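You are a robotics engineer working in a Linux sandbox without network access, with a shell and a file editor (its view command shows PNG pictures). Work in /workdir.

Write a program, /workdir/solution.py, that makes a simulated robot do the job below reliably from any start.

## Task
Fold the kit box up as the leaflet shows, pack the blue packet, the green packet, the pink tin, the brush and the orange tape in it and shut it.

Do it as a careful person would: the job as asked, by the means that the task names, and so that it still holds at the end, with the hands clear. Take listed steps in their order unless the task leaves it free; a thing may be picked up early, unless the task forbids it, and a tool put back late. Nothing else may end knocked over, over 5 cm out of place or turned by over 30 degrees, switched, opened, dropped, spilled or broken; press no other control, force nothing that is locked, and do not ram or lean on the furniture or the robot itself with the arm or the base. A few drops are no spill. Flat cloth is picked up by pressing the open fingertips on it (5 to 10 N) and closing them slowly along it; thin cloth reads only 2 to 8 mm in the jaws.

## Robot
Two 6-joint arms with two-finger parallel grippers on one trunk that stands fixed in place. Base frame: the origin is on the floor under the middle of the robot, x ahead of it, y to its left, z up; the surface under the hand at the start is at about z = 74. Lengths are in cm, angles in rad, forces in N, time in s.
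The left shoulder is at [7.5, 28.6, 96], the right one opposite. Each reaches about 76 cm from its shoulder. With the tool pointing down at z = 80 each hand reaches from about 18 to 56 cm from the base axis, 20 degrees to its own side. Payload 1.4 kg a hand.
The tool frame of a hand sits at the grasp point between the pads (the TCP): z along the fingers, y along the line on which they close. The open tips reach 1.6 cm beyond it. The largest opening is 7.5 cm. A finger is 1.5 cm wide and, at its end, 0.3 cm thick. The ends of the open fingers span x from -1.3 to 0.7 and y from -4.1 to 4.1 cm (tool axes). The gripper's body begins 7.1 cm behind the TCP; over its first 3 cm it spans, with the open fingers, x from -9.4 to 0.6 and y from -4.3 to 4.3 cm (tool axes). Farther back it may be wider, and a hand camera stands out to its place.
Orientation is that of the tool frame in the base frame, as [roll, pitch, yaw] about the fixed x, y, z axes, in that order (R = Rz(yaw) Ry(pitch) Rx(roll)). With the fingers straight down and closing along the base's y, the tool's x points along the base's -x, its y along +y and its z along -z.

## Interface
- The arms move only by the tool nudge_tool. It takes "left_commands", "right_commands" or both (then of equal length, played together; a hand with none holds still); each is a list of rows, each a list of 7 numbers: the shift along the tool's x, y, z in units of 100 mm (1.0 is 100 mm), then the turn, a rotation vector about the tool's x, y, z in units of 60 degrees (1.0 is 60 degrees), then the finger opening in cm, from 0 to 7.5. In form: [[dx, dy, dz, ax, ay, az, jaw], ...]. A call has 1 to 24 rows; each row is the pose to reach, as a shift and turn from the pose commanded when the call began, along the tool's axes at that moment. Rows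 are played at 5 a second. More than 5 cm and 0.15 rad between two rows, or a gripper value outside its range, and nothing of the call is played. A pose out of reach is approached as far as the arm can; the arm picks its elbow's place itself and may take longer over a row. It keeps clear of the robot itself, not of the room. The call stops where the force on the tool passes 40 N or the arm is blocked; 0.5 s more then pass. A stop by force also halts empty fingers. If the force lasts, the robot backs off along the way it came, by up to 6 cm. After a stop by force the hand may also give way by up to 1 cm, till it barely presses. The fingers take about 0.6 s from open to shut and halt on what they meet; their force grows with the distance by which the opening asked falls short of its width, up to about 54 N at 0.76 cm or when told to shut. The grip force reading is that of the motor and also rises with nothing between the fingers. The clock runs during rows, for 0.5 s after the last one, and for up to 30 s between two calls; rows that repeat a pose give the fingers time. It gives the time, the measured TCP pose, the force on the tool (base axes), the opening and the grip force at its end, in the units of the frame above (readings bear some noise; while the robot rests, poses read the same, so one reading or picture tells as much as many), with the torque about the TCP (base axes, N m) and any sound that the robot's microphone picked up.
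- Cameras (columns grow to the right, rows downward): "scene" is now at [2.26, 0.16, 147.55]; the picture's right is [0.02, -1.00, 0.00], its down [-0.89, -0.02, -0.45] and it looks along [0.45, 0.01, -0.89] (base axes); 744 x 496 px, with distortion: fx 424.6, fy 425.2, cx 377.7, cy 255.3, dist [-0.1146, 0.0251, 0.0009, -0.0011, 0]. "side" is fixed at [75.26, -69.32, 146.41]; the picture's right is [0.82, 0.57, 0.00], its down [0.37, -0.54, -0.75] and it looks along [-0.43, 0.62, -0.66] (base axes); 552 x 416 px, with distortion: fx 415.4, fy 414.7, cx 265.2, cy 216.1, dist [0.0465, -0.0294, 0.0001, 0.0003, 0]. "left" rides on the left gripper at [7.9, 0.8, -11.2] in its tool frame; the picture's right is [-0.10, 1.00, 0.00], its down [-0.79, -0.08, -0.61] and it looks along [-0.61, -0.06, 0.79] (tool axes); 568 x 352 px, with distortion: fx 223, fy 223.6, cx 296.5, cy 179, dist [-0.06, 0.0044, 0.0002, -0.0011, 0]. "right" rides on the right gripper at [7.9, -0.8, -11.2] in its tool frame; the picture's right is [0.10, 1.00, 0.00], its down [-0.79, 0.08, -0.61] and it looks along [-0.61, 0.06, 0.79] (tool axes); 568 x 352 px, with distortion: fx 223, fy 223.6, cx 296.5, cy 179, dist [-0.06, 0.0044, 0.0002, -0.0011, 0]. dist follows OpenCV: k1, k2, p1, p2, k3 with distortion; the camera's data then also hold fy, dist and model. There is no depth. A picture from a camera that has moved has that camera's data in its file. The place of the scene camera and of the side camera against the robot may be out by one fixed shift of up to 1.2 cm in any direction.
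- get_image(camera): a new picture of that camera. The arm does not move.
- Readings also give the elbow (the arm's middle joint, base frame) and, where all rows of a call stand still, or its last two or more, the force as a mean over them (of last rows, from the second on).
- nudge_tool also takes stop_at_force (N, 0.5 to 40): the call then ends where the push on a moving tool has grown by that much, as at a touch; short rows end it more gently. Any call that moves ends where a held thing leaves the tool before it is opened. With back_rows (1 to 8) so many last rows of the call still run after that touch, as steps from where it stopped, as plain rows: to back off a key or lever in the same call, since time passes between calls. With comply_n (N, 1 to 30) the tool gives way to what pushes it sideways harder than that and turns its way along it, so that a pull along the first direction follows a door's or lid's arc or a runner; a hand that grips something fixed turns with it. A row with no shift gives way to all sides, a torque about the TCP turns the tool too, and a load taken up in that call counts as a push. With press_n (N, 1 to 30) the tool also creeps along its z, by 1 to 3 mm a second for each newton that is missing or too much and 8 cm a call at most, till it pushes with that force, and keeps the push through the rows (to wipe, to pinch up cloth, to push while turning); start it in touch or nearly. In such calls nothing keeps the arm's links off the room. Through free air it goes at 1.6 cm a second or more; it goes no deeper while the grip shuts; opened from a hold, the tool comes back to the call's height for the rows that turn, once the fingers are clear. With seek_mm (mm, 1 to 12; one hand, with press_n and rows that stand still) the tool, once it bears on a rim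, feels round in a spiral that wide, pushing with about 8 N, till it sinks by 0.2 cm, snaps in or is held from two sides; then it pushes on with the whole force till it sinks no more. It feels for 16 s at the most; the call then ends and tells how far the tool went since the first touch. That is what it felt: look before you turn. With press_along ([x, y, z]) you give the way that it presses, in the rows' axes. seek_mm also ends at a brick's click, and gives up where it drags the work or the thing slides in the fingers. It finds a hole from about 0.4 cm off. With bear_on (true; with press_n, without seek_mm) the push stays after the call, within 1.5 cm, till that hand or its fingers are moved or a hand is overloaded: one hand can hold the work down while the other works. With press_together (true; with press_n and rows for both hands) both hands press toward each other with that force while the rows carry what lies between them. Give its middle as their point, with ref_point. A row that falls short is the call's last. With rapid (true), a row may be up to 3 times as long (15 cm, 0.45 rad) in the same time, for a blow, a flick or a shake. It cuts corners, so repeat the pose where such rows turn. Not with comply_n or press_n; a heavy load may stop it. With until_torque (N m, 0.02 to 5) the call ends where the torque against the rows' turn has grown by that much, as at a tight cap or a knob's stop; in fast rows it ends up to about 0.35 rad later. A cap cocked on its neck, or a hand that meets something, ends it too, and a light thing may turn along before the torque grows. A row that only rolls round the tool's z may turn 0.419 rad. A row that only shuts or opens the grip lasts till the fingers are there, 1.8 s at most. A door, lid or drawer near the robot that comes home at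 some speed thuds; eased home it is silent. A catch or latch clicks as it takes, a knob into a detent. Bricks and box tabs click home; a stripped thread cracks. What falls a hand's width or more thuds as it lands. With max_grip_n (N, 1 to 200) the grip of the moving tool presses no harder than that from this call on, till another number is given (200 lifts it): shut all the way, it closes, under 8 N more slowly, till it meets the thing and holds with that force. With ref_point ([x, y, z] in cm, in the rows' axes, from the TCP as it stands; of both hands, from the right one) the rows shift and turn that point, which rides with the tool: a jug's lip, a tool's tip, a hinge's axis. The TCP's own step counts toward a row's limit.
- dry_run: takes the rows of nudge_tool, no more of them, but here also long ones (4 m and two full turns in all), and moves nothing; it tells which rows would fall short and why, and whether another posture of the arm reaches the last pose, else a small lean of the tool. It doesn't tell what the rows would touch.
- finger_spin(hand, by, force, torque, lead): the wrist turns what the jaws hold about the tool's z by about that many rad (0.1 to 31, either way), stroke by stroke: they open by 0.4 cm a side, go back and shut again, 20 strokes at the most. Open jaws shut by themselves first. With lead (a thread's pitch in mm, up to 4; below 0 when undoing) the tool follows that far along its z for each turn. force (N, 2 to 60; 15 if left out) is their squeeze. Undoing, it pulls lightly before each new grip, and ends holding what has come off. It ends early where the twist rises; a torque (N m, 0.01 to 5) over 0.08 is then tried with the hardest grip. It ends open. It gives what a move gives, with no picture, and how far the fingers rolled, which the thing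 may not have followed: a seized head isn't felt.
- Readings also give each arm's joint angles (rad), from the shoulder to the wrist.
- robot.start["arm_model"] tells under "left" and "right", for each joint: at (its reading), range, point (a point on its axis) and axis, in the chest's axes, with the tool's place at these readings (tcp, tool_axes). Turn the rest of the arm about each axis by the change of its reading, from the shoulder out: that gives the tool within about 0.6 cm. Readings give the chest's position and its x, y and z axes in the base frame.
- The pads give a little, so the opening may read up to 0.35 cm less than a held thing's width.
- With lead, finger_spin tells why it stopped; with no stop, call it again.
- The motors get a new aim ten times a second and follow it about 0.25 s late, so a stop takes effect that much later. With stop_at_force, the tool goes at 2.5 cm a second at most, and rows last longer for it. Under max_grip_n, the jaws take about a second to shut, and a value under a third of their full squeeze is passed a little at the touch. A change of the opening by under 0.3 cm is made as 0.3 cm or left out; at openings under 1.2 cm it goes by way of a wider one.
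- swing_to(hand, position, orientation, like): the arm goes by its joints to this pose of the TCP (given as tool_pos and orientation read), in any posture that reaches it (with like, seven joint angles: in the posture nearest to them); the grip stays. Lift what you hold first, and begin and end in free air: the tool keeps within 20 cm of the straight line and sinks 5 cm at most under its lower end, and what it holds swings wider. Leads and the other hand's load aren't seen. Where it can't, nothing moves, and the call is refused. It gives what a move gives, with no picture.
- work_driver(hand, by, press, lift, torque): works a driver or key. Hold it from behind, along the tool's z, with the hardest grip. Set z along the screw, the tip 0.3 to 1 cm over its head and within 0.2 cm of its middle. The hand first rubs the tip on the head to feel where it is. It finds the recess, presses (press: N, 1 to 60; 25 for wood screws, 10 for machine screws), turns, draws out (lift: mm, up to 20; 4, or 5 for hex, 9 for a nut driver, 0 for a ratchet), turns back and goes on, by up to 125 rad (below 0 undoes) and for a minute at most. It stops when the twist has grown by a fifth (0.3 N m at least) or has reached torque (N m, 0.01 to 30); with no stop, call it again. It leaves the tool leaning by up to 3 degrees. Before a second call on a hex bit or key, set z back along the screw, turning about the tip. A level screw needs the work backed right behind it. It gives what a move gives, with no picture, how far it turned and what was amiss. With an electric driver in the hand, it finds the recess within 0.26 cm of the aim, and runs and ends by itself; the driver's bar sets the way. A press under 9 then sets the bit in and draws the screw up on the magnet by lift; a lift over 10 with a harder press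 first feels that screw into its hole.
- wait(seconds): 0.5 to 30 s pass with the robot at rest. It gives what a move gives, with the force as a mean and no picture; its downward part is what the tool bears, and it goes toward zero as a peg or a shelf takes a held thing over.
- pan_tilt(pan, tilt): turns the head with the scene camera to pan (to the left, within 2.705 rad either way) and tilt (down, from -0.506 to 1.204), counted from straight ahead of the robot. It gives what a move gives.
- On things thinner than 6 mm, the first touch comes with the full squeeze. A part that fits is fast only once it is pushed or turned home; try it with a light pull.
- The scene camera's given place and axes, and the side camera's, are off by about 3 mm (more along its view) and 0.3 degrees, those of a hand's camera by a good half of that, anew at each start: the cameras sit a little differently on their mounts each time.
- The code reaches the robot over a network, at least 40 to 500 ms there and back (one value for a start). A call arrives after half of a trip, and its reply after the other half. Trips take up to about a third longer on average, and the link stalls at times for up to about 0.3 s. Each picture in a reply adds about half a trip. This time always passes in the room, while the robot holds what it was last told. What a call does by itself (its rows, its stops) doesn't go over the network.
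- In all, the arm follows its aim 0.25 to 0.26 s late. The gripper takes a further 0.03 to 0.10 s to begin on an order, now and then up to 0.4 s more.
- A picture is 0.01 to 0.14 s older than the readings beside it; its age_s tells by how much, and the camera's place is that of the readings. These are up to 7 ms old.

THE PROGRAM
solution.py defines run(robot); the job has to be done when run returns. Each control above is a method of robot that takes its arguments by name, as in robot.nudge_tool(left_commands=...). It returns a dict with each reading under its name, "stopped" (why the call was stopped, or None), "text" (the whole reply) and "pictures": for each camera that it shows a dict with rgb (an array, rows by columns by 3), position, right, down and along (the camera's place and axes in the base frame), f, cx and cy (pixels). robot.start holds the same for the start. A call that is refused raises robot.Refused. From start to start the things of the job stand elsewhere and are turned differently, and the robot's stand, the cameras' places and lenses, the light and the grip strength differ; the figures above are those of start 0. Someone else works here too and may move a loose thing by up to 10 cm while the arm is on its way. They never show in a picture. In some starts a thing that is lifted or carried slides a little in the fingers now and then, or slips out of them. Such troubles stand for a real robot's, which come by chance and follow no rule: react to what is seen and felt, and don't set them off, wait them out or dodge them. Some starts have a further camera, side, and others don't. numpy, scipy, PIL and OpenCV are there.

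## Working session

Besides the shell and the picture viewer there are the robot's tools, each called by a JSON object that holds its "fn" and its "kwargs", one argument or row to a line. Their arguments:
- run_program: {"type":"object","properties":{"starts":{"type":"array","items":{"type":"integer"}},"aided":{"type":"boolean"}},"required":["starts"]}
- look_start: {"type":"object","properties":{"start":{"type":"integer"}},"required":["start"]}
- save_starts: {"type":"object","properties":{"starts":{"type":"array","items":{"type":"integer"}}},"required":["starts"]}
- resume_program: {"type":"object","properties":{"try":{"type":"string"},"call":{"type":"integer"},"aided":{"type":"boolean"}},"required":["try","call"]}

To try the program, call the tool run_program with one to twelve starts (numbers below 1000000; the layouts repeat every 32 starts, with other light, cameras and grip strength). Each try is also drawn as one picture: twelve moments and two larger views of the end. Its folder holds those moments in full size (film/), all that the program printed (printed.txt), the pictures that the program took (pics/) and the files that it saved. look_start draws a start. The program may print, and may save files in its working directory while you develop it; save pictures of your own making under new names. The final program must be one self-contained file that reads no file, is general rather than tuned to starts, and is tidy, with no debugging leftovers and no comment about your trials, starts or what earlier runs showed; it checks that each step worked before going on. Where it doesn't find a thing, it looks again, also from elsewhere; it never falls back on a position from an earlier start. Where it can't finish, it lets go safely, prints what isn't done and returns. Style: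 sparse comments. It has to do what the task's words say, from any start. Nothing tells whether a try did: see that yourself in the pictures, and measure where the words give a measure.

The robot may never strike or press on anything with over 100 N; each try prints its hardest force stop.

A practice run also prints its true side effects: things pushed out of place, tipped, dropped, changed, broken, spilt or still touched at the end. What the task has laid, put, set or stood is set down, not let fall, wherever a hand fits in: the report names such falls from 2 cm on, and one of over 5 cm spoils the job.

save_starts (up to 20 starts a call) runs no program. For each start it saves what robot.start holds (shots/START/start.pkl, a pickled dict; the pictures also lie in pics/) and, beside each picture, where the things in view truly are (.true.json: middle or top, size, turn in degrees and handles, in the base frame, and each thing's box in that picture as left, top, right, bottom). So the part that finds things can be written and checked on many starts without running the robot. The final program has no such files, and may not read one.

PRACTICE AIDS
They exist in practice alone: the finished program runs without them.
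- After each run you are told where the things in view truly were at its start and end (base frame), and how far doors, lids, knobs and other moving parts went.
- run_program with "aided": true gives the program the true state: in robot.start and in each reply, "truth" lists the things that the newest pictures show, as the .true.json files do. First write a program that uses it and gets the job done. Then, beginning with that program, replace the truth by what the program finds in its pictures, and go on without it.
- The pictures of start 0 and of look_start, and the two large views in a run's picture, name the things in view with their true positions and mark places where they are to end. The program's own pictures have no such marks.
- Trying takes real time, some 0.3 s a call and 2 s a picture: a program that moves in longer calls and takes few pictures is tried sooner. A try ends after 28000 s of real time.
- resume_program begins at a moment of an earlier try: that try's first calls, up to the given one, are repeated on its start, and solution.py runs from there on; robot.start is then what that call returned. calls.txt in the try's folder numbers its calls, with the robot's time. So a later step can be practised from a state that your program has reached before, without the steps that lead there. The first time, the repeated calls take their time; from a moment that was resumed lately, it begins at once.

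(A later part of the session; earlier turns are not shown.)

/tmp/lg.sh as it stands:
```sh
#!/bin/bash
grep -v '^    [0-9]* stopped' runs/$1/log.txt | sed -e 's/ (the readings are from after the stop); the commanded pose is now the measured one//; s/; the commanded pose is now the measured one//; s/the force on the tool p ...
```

{"fn": "resume_program", "kwargs": {
  "try": "109_start41",
  "call": 528,
  "aided": true
}}

```text
start 41: the program ran to its end; ended at 1211 s after 15 calls; force stops 0; side effects: none; picture: runs/121_start41/film.png
truly, at the start (base frame, cm): kit box middle [45.4, 5.5, 74.1], turned 38.0 degrees; blue packet middle [32.1, -30.2, 74.9], turned 56.0 degrees; kit box inside top [45.3, 5.7, 74.3], turned 38.0 degrees; green packet middle [46.7, -33.5, 74.9], turned -21.0 degrees; pink tin middle [57.4, -23.6, 74.8], turned 35.0 degrees; brush middle [63.5, 46.6, 74.9], turned 135.0 degrees; orange tape middle [35.7, 57.0, 74.9], turned 71.0 degrees; kit box lid flap middle [24.7, 32.1, 74.1], turned to 0.0 degrees (shut 90.0, open 0.0); kit box right lid wing middle [40.3, 31.1, 74.1], turned to 0.0 degrees (shut 90.0, open 0.0); kit box lid middle [31.3, 23.6, 74.1], turned to -0.0 degrees (shut 90.0, open 0.0); kit box right back ear middle [48.2, 22.6, 74.1], turned to 0.0 degrees (shut 90.0, open 0.0); kit box left front ear middle [42.6, -11.5, 74.1], turned to 0.0 degrees (shut 90.0, open 0.0); kit box left lid wing middle [21.9, 16.7, 74.1], turned to 0.0 degrees (shut 90.0, open 0.0)
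truly, at the end (base frame, cm): kit box middle [42.3, -3.8, 74.1], turned -3.0 degrees; blue packet middle [32.1, -30.2, 74.9], turned 56.0 degrees; kit box inside top [42.3, -3.6, 74.3], turned -3.0 degrees; green packet middle [46.7, -33.5, 74.9], turned -21.0 degrees; pink tin middle [57.4, -23.6, 74.8], turned 35.0 degrees; brush middle [63.5, 46.6, 74.9], turned 135.0 degrees; orange tape middle [35.7, 57.0, 74.9], turned 71.0 degrees; kit box left lid wing middle [33.0, 20.0, 76.0], turned to 68.0 degrees (shut 90.0, open 0.0); kit box lid middle [43.5, 19.1, 74.2], turned to -0.0 degrees (shut 90.0, open 0.0); kit box left back ear middle [35.4, 5.5, 76.8], turned to 88.1 degrees (shut 90.0, open 0.0); kit box lid flap middle [44.0, 29.9, 74.2], turned to 0.9 degrees (shut 90.0, open 0.0); kit box back wall middle [42.9, 7.9, 74.2], turned to 0.0 degrees (shut 90.0, open 0.0); kit box right lid wing middle [53.5, 18.9, 76.1], turned to 80.3 degrees (shut 90.0, open 0.0); kit box right back ear middle [50.1, 5.1, 76.8], turned to 81.0 degrees (shut 90.0, open 0.0); kit box left side middle [32.1, -3.3, 76.7], turned to 88.8 degrees (shut 90.0, open 0.0); kit box right side middle [52.5, -4.3, 76.7], turned to 88.8 degrees (shut 90.0, open 0.0)
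truly, parts that move: kit box lid flap turns from 90 (shut) to 0 (open) degrees: 0 at the start, 0 to 0.9 on the way, 0.9 at the end; kit box right lid wing turns from 90 (shut) to 0 (open) degrees: 0 at the start, 0 to 80.4 on the way, 80.3 at the end; kit box lid turns from 90 (shut) to 0 (open) degrees: -0 at the start, -0 to 0.8 on the way, -0 at the end; kit box right back ear turns from 90 (shut) to 0 (open) degrees: 0 at the start, 0 to 81 on the way, 81 at the end; kit box left front ear turns from 90 (shut) to 0 (open) degrees: 0 at the start, 0 to 0 on the way, 0 at the end; kit box left lid wing turns from 90 (shut) to 0 (open) degrees: 0 at the start, 0 to 129.9 on the way, 68 at the end; kit box left back ear turns from 90 (shut) to 0 (open) degrees: 88.2 at the start, 88.1 to 88.2 on the way, 88.1 at the end; kit box back wall turns from 90 (shut) to 0 (open) degrees: -0.1 at the start, -0.1 to -0 on the way, 0 at the end
```

```bash
cd /workdir; /tmp/lg.sh 121_start41 | head -30
```

```text
529 l tip [-13.8 22.7 4.8] plan [-14.1 22.8 4.6] w 4.1 F [0 0.2 1.4] [0.9 -0.8 -2.6]
532 l tip [-12.8 22.7 2.4] plan [-12.8 22.8 2.4] w 4.1 F [-1.8 -0.2 0.2] [-1.6 1.2 3.3]
533 l tip [-12.4 22.7 1.5] plan [-12.5 22.8 1.4] w 4.1 F [-1.3 -0.4 1.1] [0.8 -0.6 -2.2]
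534 l tip [-12.3 22.6 1.2] plan [-12.5 22.8 1 ] w 4.1 F [-1.1 0.9 7.6] [0.6 -0.5 -2 ]
535 l tip [-12.3 22.6 1.2] plan [-12.5 22.8 0.6] w 4.1 F [-7.1 5.1 19.1] [7.7 -5.7 -17.3]
536 l tip [-12.5 22.5 1.7] plan [-12.3 22.6 1.6] w 4.1 F [0 1.7 -2.2] [1.4 -0.7 -2.7]
537 l tip [-12.1 22.7 1.1] plan [-12 22.8 1 ] w 2.2 F [0.2 1.4 0.8] [-0.7 0.6 1.8]
 rise 0.23 [-0.1 -0.1 0.1] [-0.7 0.6 1.8]
538 l tip [-9.4 21.9 2.9] plan [-12 22.8 1 ] w 0.3 F [-2.7 2.1 8.8] [-1.9 0.6 -2.3]
539 l tip [-10.9 22.6 3.6] plan [-10.9 22.8 3.4] w 0.2 F [0.4 -0.1 -0.9] [0.5 -0.7 -6.3]
540 l tip [-7.6 22.4 3.5] plan [-7.8 22.8 2.4] w 0.2 F [0.6 0.3 5.1] [-4 -0.6 -8 ]
541 l tip [-9.8 22.7 5.9] plan [-9.7 22.8 6 ] w 3.0 F [0 -0.9 -0.8] [-0.3 1.1 3.6]
543 1210s roll l m1.3 wing- [130.] 0.2 | [42 -4 -3.] [-0.4 -0.4 0.1] fro 90~90 top 90~79 inn 180~179 s+ 90/89 fe+ 90~90 be+ 78/81 w+ 82/80 s- 90/89 fe- 90~90 be- 84/88 w-
```

```bash
cd /workdir; ls; wc -l src/*.py; cat mk.sh
```

```text
an10.py
an9.py
box.py
cam.py
ck
data.py
fit0.py
mk.sh
mock.py
mont.py
old
pics
runs
shots
solution.py
src
start0
v
    90 src/a_base.py
   134 src/b_reach.py
   129 src/c_arm.py
    94 src/d_box.py
   168 src/d_room.py
   174 src/d_view.py
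   240 src/e_rig.py
   205 src/f_eyes.py
   308 src/g_strokes.py
   370 src/h_fold.py
   163 src/i_pack.py
   104 src/j_shut.py
   111 src/x_aid.py
    39 src/x_eyes.py
    19 src/x_main.py
  2348 total
#!/bin/bash
cd /workdir/src; cat a_base.py b_reach.py c_arm.py d_box.py d_view.py d_room.py e_rig.py f_eyes.py g_strokes.py h_fold.py i_pack.py j_shut.py x_aid.py ${1:-x_main.py} > ../solution.py; cd ..; python3 -c "import solution"
```

```bash
cd /workdir; cat src/a_base.py src/b_reach.py src/c_arm.py
```

```text
import re

import numpy as np
import cv2
from scipy.spatial.transform import Rotation

DEG = np.pi / 180
EX, EY, EZ = np.eye(3)
HANDS = ('left', 'right')
OTHER = dict(left='right', right='left')
TABLE = 74.
TIP = np.array([0.05, 0., 1.6])


class Trouble(Exception):
    """A step that did not work."""


class Cramped(Trouble):
    """A step that the arms cannot do with the box where it is."""


def vec(*a):
    return np.array(a, float)


def norm(v):
    return np.linalg.norm(v, axis=-1)


def unit(v):
    v = np.asarray(v, float)
    return v / norm(v)[..., None]


def dot(a, b):
    return (a * b).sum(-1)


def cross(a, b):
    a, b = np.asarray(a, float), np.asarray(b, float)
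    return a[..., [1, 2, 0]] * b[..., [2, 0, 1]] - a[..., [2, 0, 1]] * b[..., [1, 2, 0]]


def along(amount, direction):
    return np.asarray(amount, float)[..., None] * direction


def turned(R, v):
    return (R @ np.asarray(v, float)[..., None])[..., 0]


def skew(a):
    return cross(np.eye(3), np.asarray(a, float)[..., None, :])


def spin(axis, angle):
    K, a = skew(axis), np.asarray(angle, float)[..., None, None]
    return np.eye(3) + np.sin(a) * K + (1 - np.cos(a)) * (K @ K)


def rotv(v):
    v = np.asarray(v, float)
    if v.ndim == 1:
        return cv2.Rodrigues(v)[0]
    return spin(v / (norm(v)[..., None] + 1e-12), norm(v))


def logr(R):
    w = vec(R[2, 1] - R[1, 2], R[0, 2] - R[2, 0], R[1, 0] - R[0, 1]) / 2
    s, c = np.sqrt(w @ w), (R[0, 0] + R[1, 1] + R[2, 2] - 1) / 2
    if c < -0.9:
        return Rotation.from_matrix(R).as_rotvec()
    return w * (np.arctan2(s, c) / s if s > 1e-9 else 1.)


def frame(z, x):
    z, x = np.broadcast_arrays(unit(z), np.asarray(x, float))
    x = unit(x - along(dot(z, x), z))
    return np.stack([x, cross(z, x), z], -1)


def wrap(a, period=2 * np.pi):
    return (a + period / 2) % period - period / 2


def grid(*values):
    """Every combination of the values, one flat array for each."""
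    return [a.ravel() for a in np.meshgrid(*[np.asarray(v, float) for v in values], indexing='ij')]


# ---------------------------------------------------------------- reach and clearance

LOW, HIGH = vec(-2.58, -1.54, .3, -1.54, .03, -2.06), vec(3.02, 2.06, 3.05, 1.54, 3.11, 2.06)
# x, y, z, radius, share of the jaw's opening in y
BALLS = np.array([[-4.4, 0, -12, 3.2, 0], [7.9, 0, -11.2, 2.2, 0], [3, 0, -12, 1, 0], [-4.4, 0, -16.7, 3.6, 0]] +
                 [[x, y * s, z, r, k * s] for s in (1, -1) for x, y, z, r, k in
                  ((-1.2, 2.6, -8.6, 2.5, 0), (-7.6, 2.6, -8.6, 2.5, 0), (-1.3, .8, -2.8, 1.9, .5),
                   (-1.2, 1.3, -5.8, 2, .5), (-5.2, 1.3, -5.8, 2, .5))])
RADII = np.r_[BALLS[:, 3], 4.2, 4.5, 4, 4.5, 6.5, 7]
HULL = np.array([[7.9, 0, -11.2, 2.8, 0], [-4.4, 0, -16.7, 4, 0]] +
                [[x, y * s, z, r, k * s] for s in (1, -1) for x, y, z, r, k in
                 ((-9.4, 4.3, -7.1, 1, 0), (.6, 4.3, -7.1, 0, 0), (-8, 2.8, -5.8, .5, .5), (.7, 2.8, -5.8, 0, .5))])


def pitched(out, angle):
    return along(np.sin(angle), out) + along(np.cos(angle), EZ)


def on_hand(table, tip, R, jaw):
    local = table[:, :3] - TIP + along(np.asarray(jaw)[..., None] * table[:, 4], EY)
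    return tip[..., None, :] + local @ np.swapaxes(R, -1, -2)


def posture(side, tip, R):
    """Nominal joint angles, spare reach (cm) and points on the forearm for arrays of fingertip poses."""
    z, x = R[..., 2], R[..., 0]
    w = tip - 4.41 * x - 18.25 * z
    turn = np.arctan2(w[..., 1] - 30 * side, w[..., 0] - 6)
    out = along(np.cos(turn), EX) + along(np.sin(turn), EY)
    n = cross(EZ, out)
    pitch = np.arctan2(dot(z, out), z[..., 2]) % (2 * np.pi)
    link = pitched(out, pitch)
    wrist, shoulder = w - 7.39 * link, vec(6, 30 * side, 96) + 2 * out
    a, b = dot(wrist - shoulder, out), wrist[..., 2] - 96
    d = np.hypot(a, b)
    bend = np.arccos(np.clip((d * d - 26.4 ** 2 - 25.22 ** 2) / (2 * 26.4 * 25.22), -1, 1))
    lift = np.arctan2(a, b) - np.arctan2(25.22 * np.sin(bend), 26.4 + 25.22 * np.cos(bend))
    inward = cross(n, link)
    q = np.stack([-side * turn, lift, bend + .242, pitch - lift - bend - .242,
                  np.pi / 2 + side * np.arcsin(np.clip(dot(z, n), -1, 1)),
                  -side * np.arctan2(dot(cross(inward, x), z), dot(inward, x))], -1)
    spare = np.minimum(51.3 - d, 20 * np.minimum(q - LOW, HIGH - q).min(-1))
    elbow = shoulder + 26.4 * pitched(out, lift)
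    return q, spare, np.stack([w - 5 * inward] + [wrist + (elbow - wrist) * t for t in (0, .25, .5, .75, 1)], -2)


def tip_pose(side, q):
    """The inverse of posture."""
    turn, lift, bend, pitch, yaw, roll = np.moveaxis(q, -1, 0)
    out = along(np.cos(turn), EX) + along(-side * np.sin(turn), EY)
    n, link = cross(EZ, out), pitched(out, lift + bend + pitch)
    z = along(np.sin(yaw), link) - along(side * np.cos(yaw), n)
    x = turned(spin(z, -side * roll), cross(n, link))
    w = vec(6, 30 * side, 96) + 2 * out + 26.4 * pitched(out, lift) + 25.22 * pitched(out, lift + bend - .242) + 7.39 * link
    return w + 4.41 * x + 18.25 * z, frame(z, x)


def covering(tip, R, jaw, forearm):
    return np.concatenate([on_hand(BALLS, tip, R, jaw), forearm], -2)


def plate_gap(balls):
    return (np.hypot(np.maximum(balls[..., 0] - 16, 0), np.maximum(balls[..., 2] - 90, 0)) - RADII).min(-1) - 1


def arm_gap(balls, others):
    """Gap between arrays of covered arms and one list of covered arms."""
    others, radii = others.reshape(-1, 3), np.resize(RADII, others.size // 3)
    square = dot(balls, balls)[..., None] + dot(others, others) - 2 * balls @ others.T
    return ((np.sqrt(np.maximum(square, 0)) - radii).min(-1) - RADII).min(-1)


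def floor_gap(tip, R, jaw):
    return (on_hand(HULL, tip, R, jaw)[..., 2] - HULL[:, 3]).min(-1) - TABLE


def hand_gap(tip, R, jaw, points):
    """A lower bound of the distance from the hand to the nearest of the points."""
    x, y, z = np.moveaxis((points - tip[..., None, :]) @ R, -1, 0)
    y, back = abs(y), -z
    wide = y - np.asarray(jaw)[..., None] / 2
    finger = np.maximum.reduce([x - .65, (-x - .65 - back) * .71, -x - 8, -wide, (wide - .3 - .34 * back) * .95, z, back - 8.7])
    body = np.maximum.reduce([x - .6, -x - 9.4, y - 4.3, 8.7 - back, back - 22])
    camera = np.maximum.reduce([x - 10.2, -x, y - 2.8, 10.4 - back, back - 15.5])
    return np.minimum(np.minimum(finger, body), camera).min(-1, initial=99.)


def strained(tip, R, force):
    """Roughly the pose to command so that the fingertips push with that force; and the wrist's twist."""
    lever = R @ vec(4.41, 0, 21.1)
    twist = cross(lever, force) / 900
    return tip + cross(twist, lever) + .2 * force, rotv(twist) @ R, norm(twist)


def leanings(limit, step=10, rolls=24):
    """Tool orientations that point down within so many degrees."""
    a, b, roll = grid(*[np.arange(-limit, limit + 1, step)] * 2, np.arange(rolls) * 2 * np.pi / rolls)
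    return (rotv((along(a, EX) + along(b, EY)) * DEG) @ spin(EZ, roll) @ frame(-EZ, -EX))[np.hypot(a, b) <= limit + 3]


def key(tip, R, jaw=0., force=(0, 0, 0), moment=(0, 0, 0)):
    """A waypoint: fingertip pose, opening and the push that the hand is to exert there."""
    return [np.asarray(v, float) for v in (tip, R, jaw, force, moment)]


class Stroke:
    """Alternative runs of waypoints, as arrays over (alternative, waypoint)."""

    def __init__(self, keys, cost=0., end=0., **traits):
        shapes = ((3,), (3, 3), (), (3,), (3,))
        n = np.broadcast_shapes((1,), *[v.shape[:v.ndim - len(s)] for k in keys for v, s in zip(k, shapes)])
        self.tip, self.R, self.jaw, self.force, self.moment = (
            np.stack([np.broadcast_to(k[i], n + s) for k in keys], 1) for i, s in enumerate(shapes))
        self.cost, self.end, self.index = np.zeros(n) + cost, np.zeros(n) + end, np.arange(n[0])
        self.__dict__.update(traits)

    def only(self, chosen):
        new = Stroke.__new__(Stroke)
        new.__dict__ = {name: v[chosen] for name, v in self.__dict__.items()}
        return new

    def moved(self, R, t):
        new = self.only(slice(None))
        new.tip, new.R, new.force, new.moment = self.tip @ R.T + t, R @ self.R, self.force @ R.T, self.moment @ R.T
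        return new

    def keys(self, i=0):
        return [key(*k) for k in zip(self.tip[i], self.R[i], self.jaw[i], self.force[i], self.moment[i])]

    def balls(self, side):
        poses = (self.tip, self.R), strained(self.tip, self.R, self.force)[:2]
        return np.concatenate([covering(tip, R, self.jaw, posture(side, tip, R)[2]) for tip, R in poses], 1)


# ---------------------------------------------------------------- arms

JOINTS = [0, 1, 3, 4, 5, 6]
STIFF = vec(80, 80, 80, 10, 10, 10)                      # N m / rad
DRAG, LOAD_DRAG = vec(.42, .42, .36, .11, .115, .115), 0.15
FLEX = vec(.04, .04, .03, .42, .35, .35) * DEG           # rad / N m, beyond the encoders
PLAY = vec(.16, .07, .02, .03, .08, .06) * DEG
BLOCKED = .165                                           # rad; a big joint that lags more counts as blocked


class Arm:
    """Kinematics of one arm and a model of its soft joints."""

    def __init__(self, name, start):
        m, chest = start['arm_model'][name], np.array(start['chest position'])
        self.name, self.side = name, 1 if name == 'left' else -1
        self.q0 = np.array(m['at'])[JOINTS]
        self.lo, self.hi = np.array(m['range'])[JOINTS].T
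        self.points = np.array(m['point'])[JOINTS] + chest
        self.axes = np.array([unit(m['axis'][j]) for j in JOINTS])
        self.gens = [(skew(a), skew(a) @ skew(a)) for a in self.axes]
        self.p0 = np.array(m['tcp']) + chest
        self.R0 = Rotation.from_matrix(np.array(m['tool_axes']).T).as_matrix()
        self.offset = np.zeros(6)
        self.read(start)
        self.cmd = self.q.copy()
        self.aim = self.fk(self.q)[:2]
        self.jaw = self.width
        self.rub = np.zeros(6)
        self.force = np.zeros(6)
        self.goal = None
        self.way = self.q.copy()
        self.lost = False

    def fk(self, q):
        R, t = np.eye(3), np.zeros(3)
        P, A = np.empty((6, 3)), np.empty((6, 3))
        d = q - self.q0
        s, c = np.sin(d), 1 - np.cos(d)
        for i, (K, KK) in enumerate(self.gens):
            P[i], A[i] = R @ self.points[i] + t, R @ self.axes[i]
            R = R + R @ (s[i] * K + c[i] * KK)
            t = P[i] - R @ self.points[i]
        return R @ self.p0 + t, R @ self.R0, P, A

    def ik(self, p, R, q, steps=40):
        """Joint angles for a TCP pose, and what is left of the error in cm."""
        q = np.array(q, float)
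        for _ in range(steps):
            pc, Rc, P, A = self.fk(q)
            e = np.concatenate([p - pc, 20 * logr(R @ Rc.T)])
            if e @ e < 1e-5:
                break
            J = np.vstack([cross(A, pc - P).T, 20 * A.T])
            d = np.linalg.solve(J.T @ J + np.eye(6) * min(4., .05 + e @ e), J.T @ e)
            new = np.clip(q + d * min(1., .5 / max(abs(d).max(), 1e-9)), self.lo, self.hi)
            if abs(new - q).max() < 1e-5:
                break
            q = new
        return q, float(np.sqrt(e @ e))

    def read(self, reply):
        p = np.array(reply[self.name + '_tool_pos'])
        R = Rotation.from_euler('xyz', reply[self.name + '_orientation']).as_matrix()
        self.q = self.ik(p, R, np.array(reply[self.name + '_joint angles'])[JOINTS])[0]
        self.width, self.squeeze = reply[self.name + '_grip_width'], reply[self.name + '_finger_force']

    def planned(self):
        p, R = self.fk(self.way)[:2]
        return p + R @ TIP, R

    def balls(self):
        poses = self.planned(), (self.aim[0] + self.aim[1] @ TIP, self.aim[1])
        return np.array([covering(tip, R, self.jaw, posture(self.side, tip, R)[2]) for tip, R in poses])

    def lose_track(self, cmd):
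        self.cmd, self.aim, self.goal = cmd, self.fk(cmd)[:2], None
        self.force = np.zeros(6)
        self.way, self.lost = self.true_q(), True

    def torques(self, q, force):
        """Joint torques of the arm's weight and of a push by the tool."""
        p, R, P, A = self.fk(q)
        mass = vec(0, 1.2, 1., .45, .35, .6) * 9.8
        at = np.array([P[0], (P[1] + P[2]) / 2, (P[2] + P[3]) / 2, P[4], P[5], p + R @ vec(-4, 0, -8)])
        moment = np.cumsum((mass[:, None] * at)[::-1], 0)[::-1] - np.cumsum(mass[::-1])[::-1, None] * P
        weight = (cross(moment, -EZ) * A).sum(1) / 100
        return weight, (cross(A, p + R @ TIP - P) @ force[:3] + A @ force[3:]) / 100

    def hidden(self, q, force, rub):
        """True joint angles minus read ones."""
        weight, push = self.torques(q, force)
        return self.offset + FLEX * (weight - push) - PLAY * rub

    def true_q(self):
        return self.q + self.hidden(self.q, self.force, self.rub)

    def pose(self):
        p, R = self.fk(self.true_q())[:2]
        return p + R @ TIP, R

    def lag(self):
        """Joint torques that the motors exert beyond the arm's weight."""
        return (self.cmd - self.q) * STIFF

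    def felt(self):
        """The push of the tool, as the joints' deflection shows it."""
        p, R, P, A = self.fk(self.q)
        weight, push = self.torques(self.q, self.force)
        drag = DRAG + LOAD_DRAG * abs(push - weight)
        J = cross(A, p + R @ TIP - P) / 100 / drag[:, None]
        return np.linalg.lstsq(J, self.lag() / drag - self.rub, rcond=None)[0]

    def commands(self, track):
        """Motor aims for a list of (true joint angles, push): deflection and friction are added in."""
        out, last, rub = [], self.q if self.goal is None else self.goal, self.rub
        for theta, force in track:
            weight, push = self.torques(theta, force)
            for again in range(2):
                push = push / max(1., ((abs(push) + DRAG + LOAD_DRAG * abs(push - weight)) / STIFF)[:3].max() / BLOCKED)
            q = theta - self.offset - FLEX * (weight - push)
            rub = np.clip(rub + (q - last) / (0.12 * DEG), -1, 1)
            last = q
            drag = DRAG + LOAD_DRAG * abs(push - weight)
            out.append(np.clip(q + PLAY * rub + (push + rub * drag) / STIFF, self.lo + .004, self.hi - .004))
        self.rub, self.goal, self.force, self.way = rub, last, np.array(track[-1][1], float), track[-1][0]
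        return out
```

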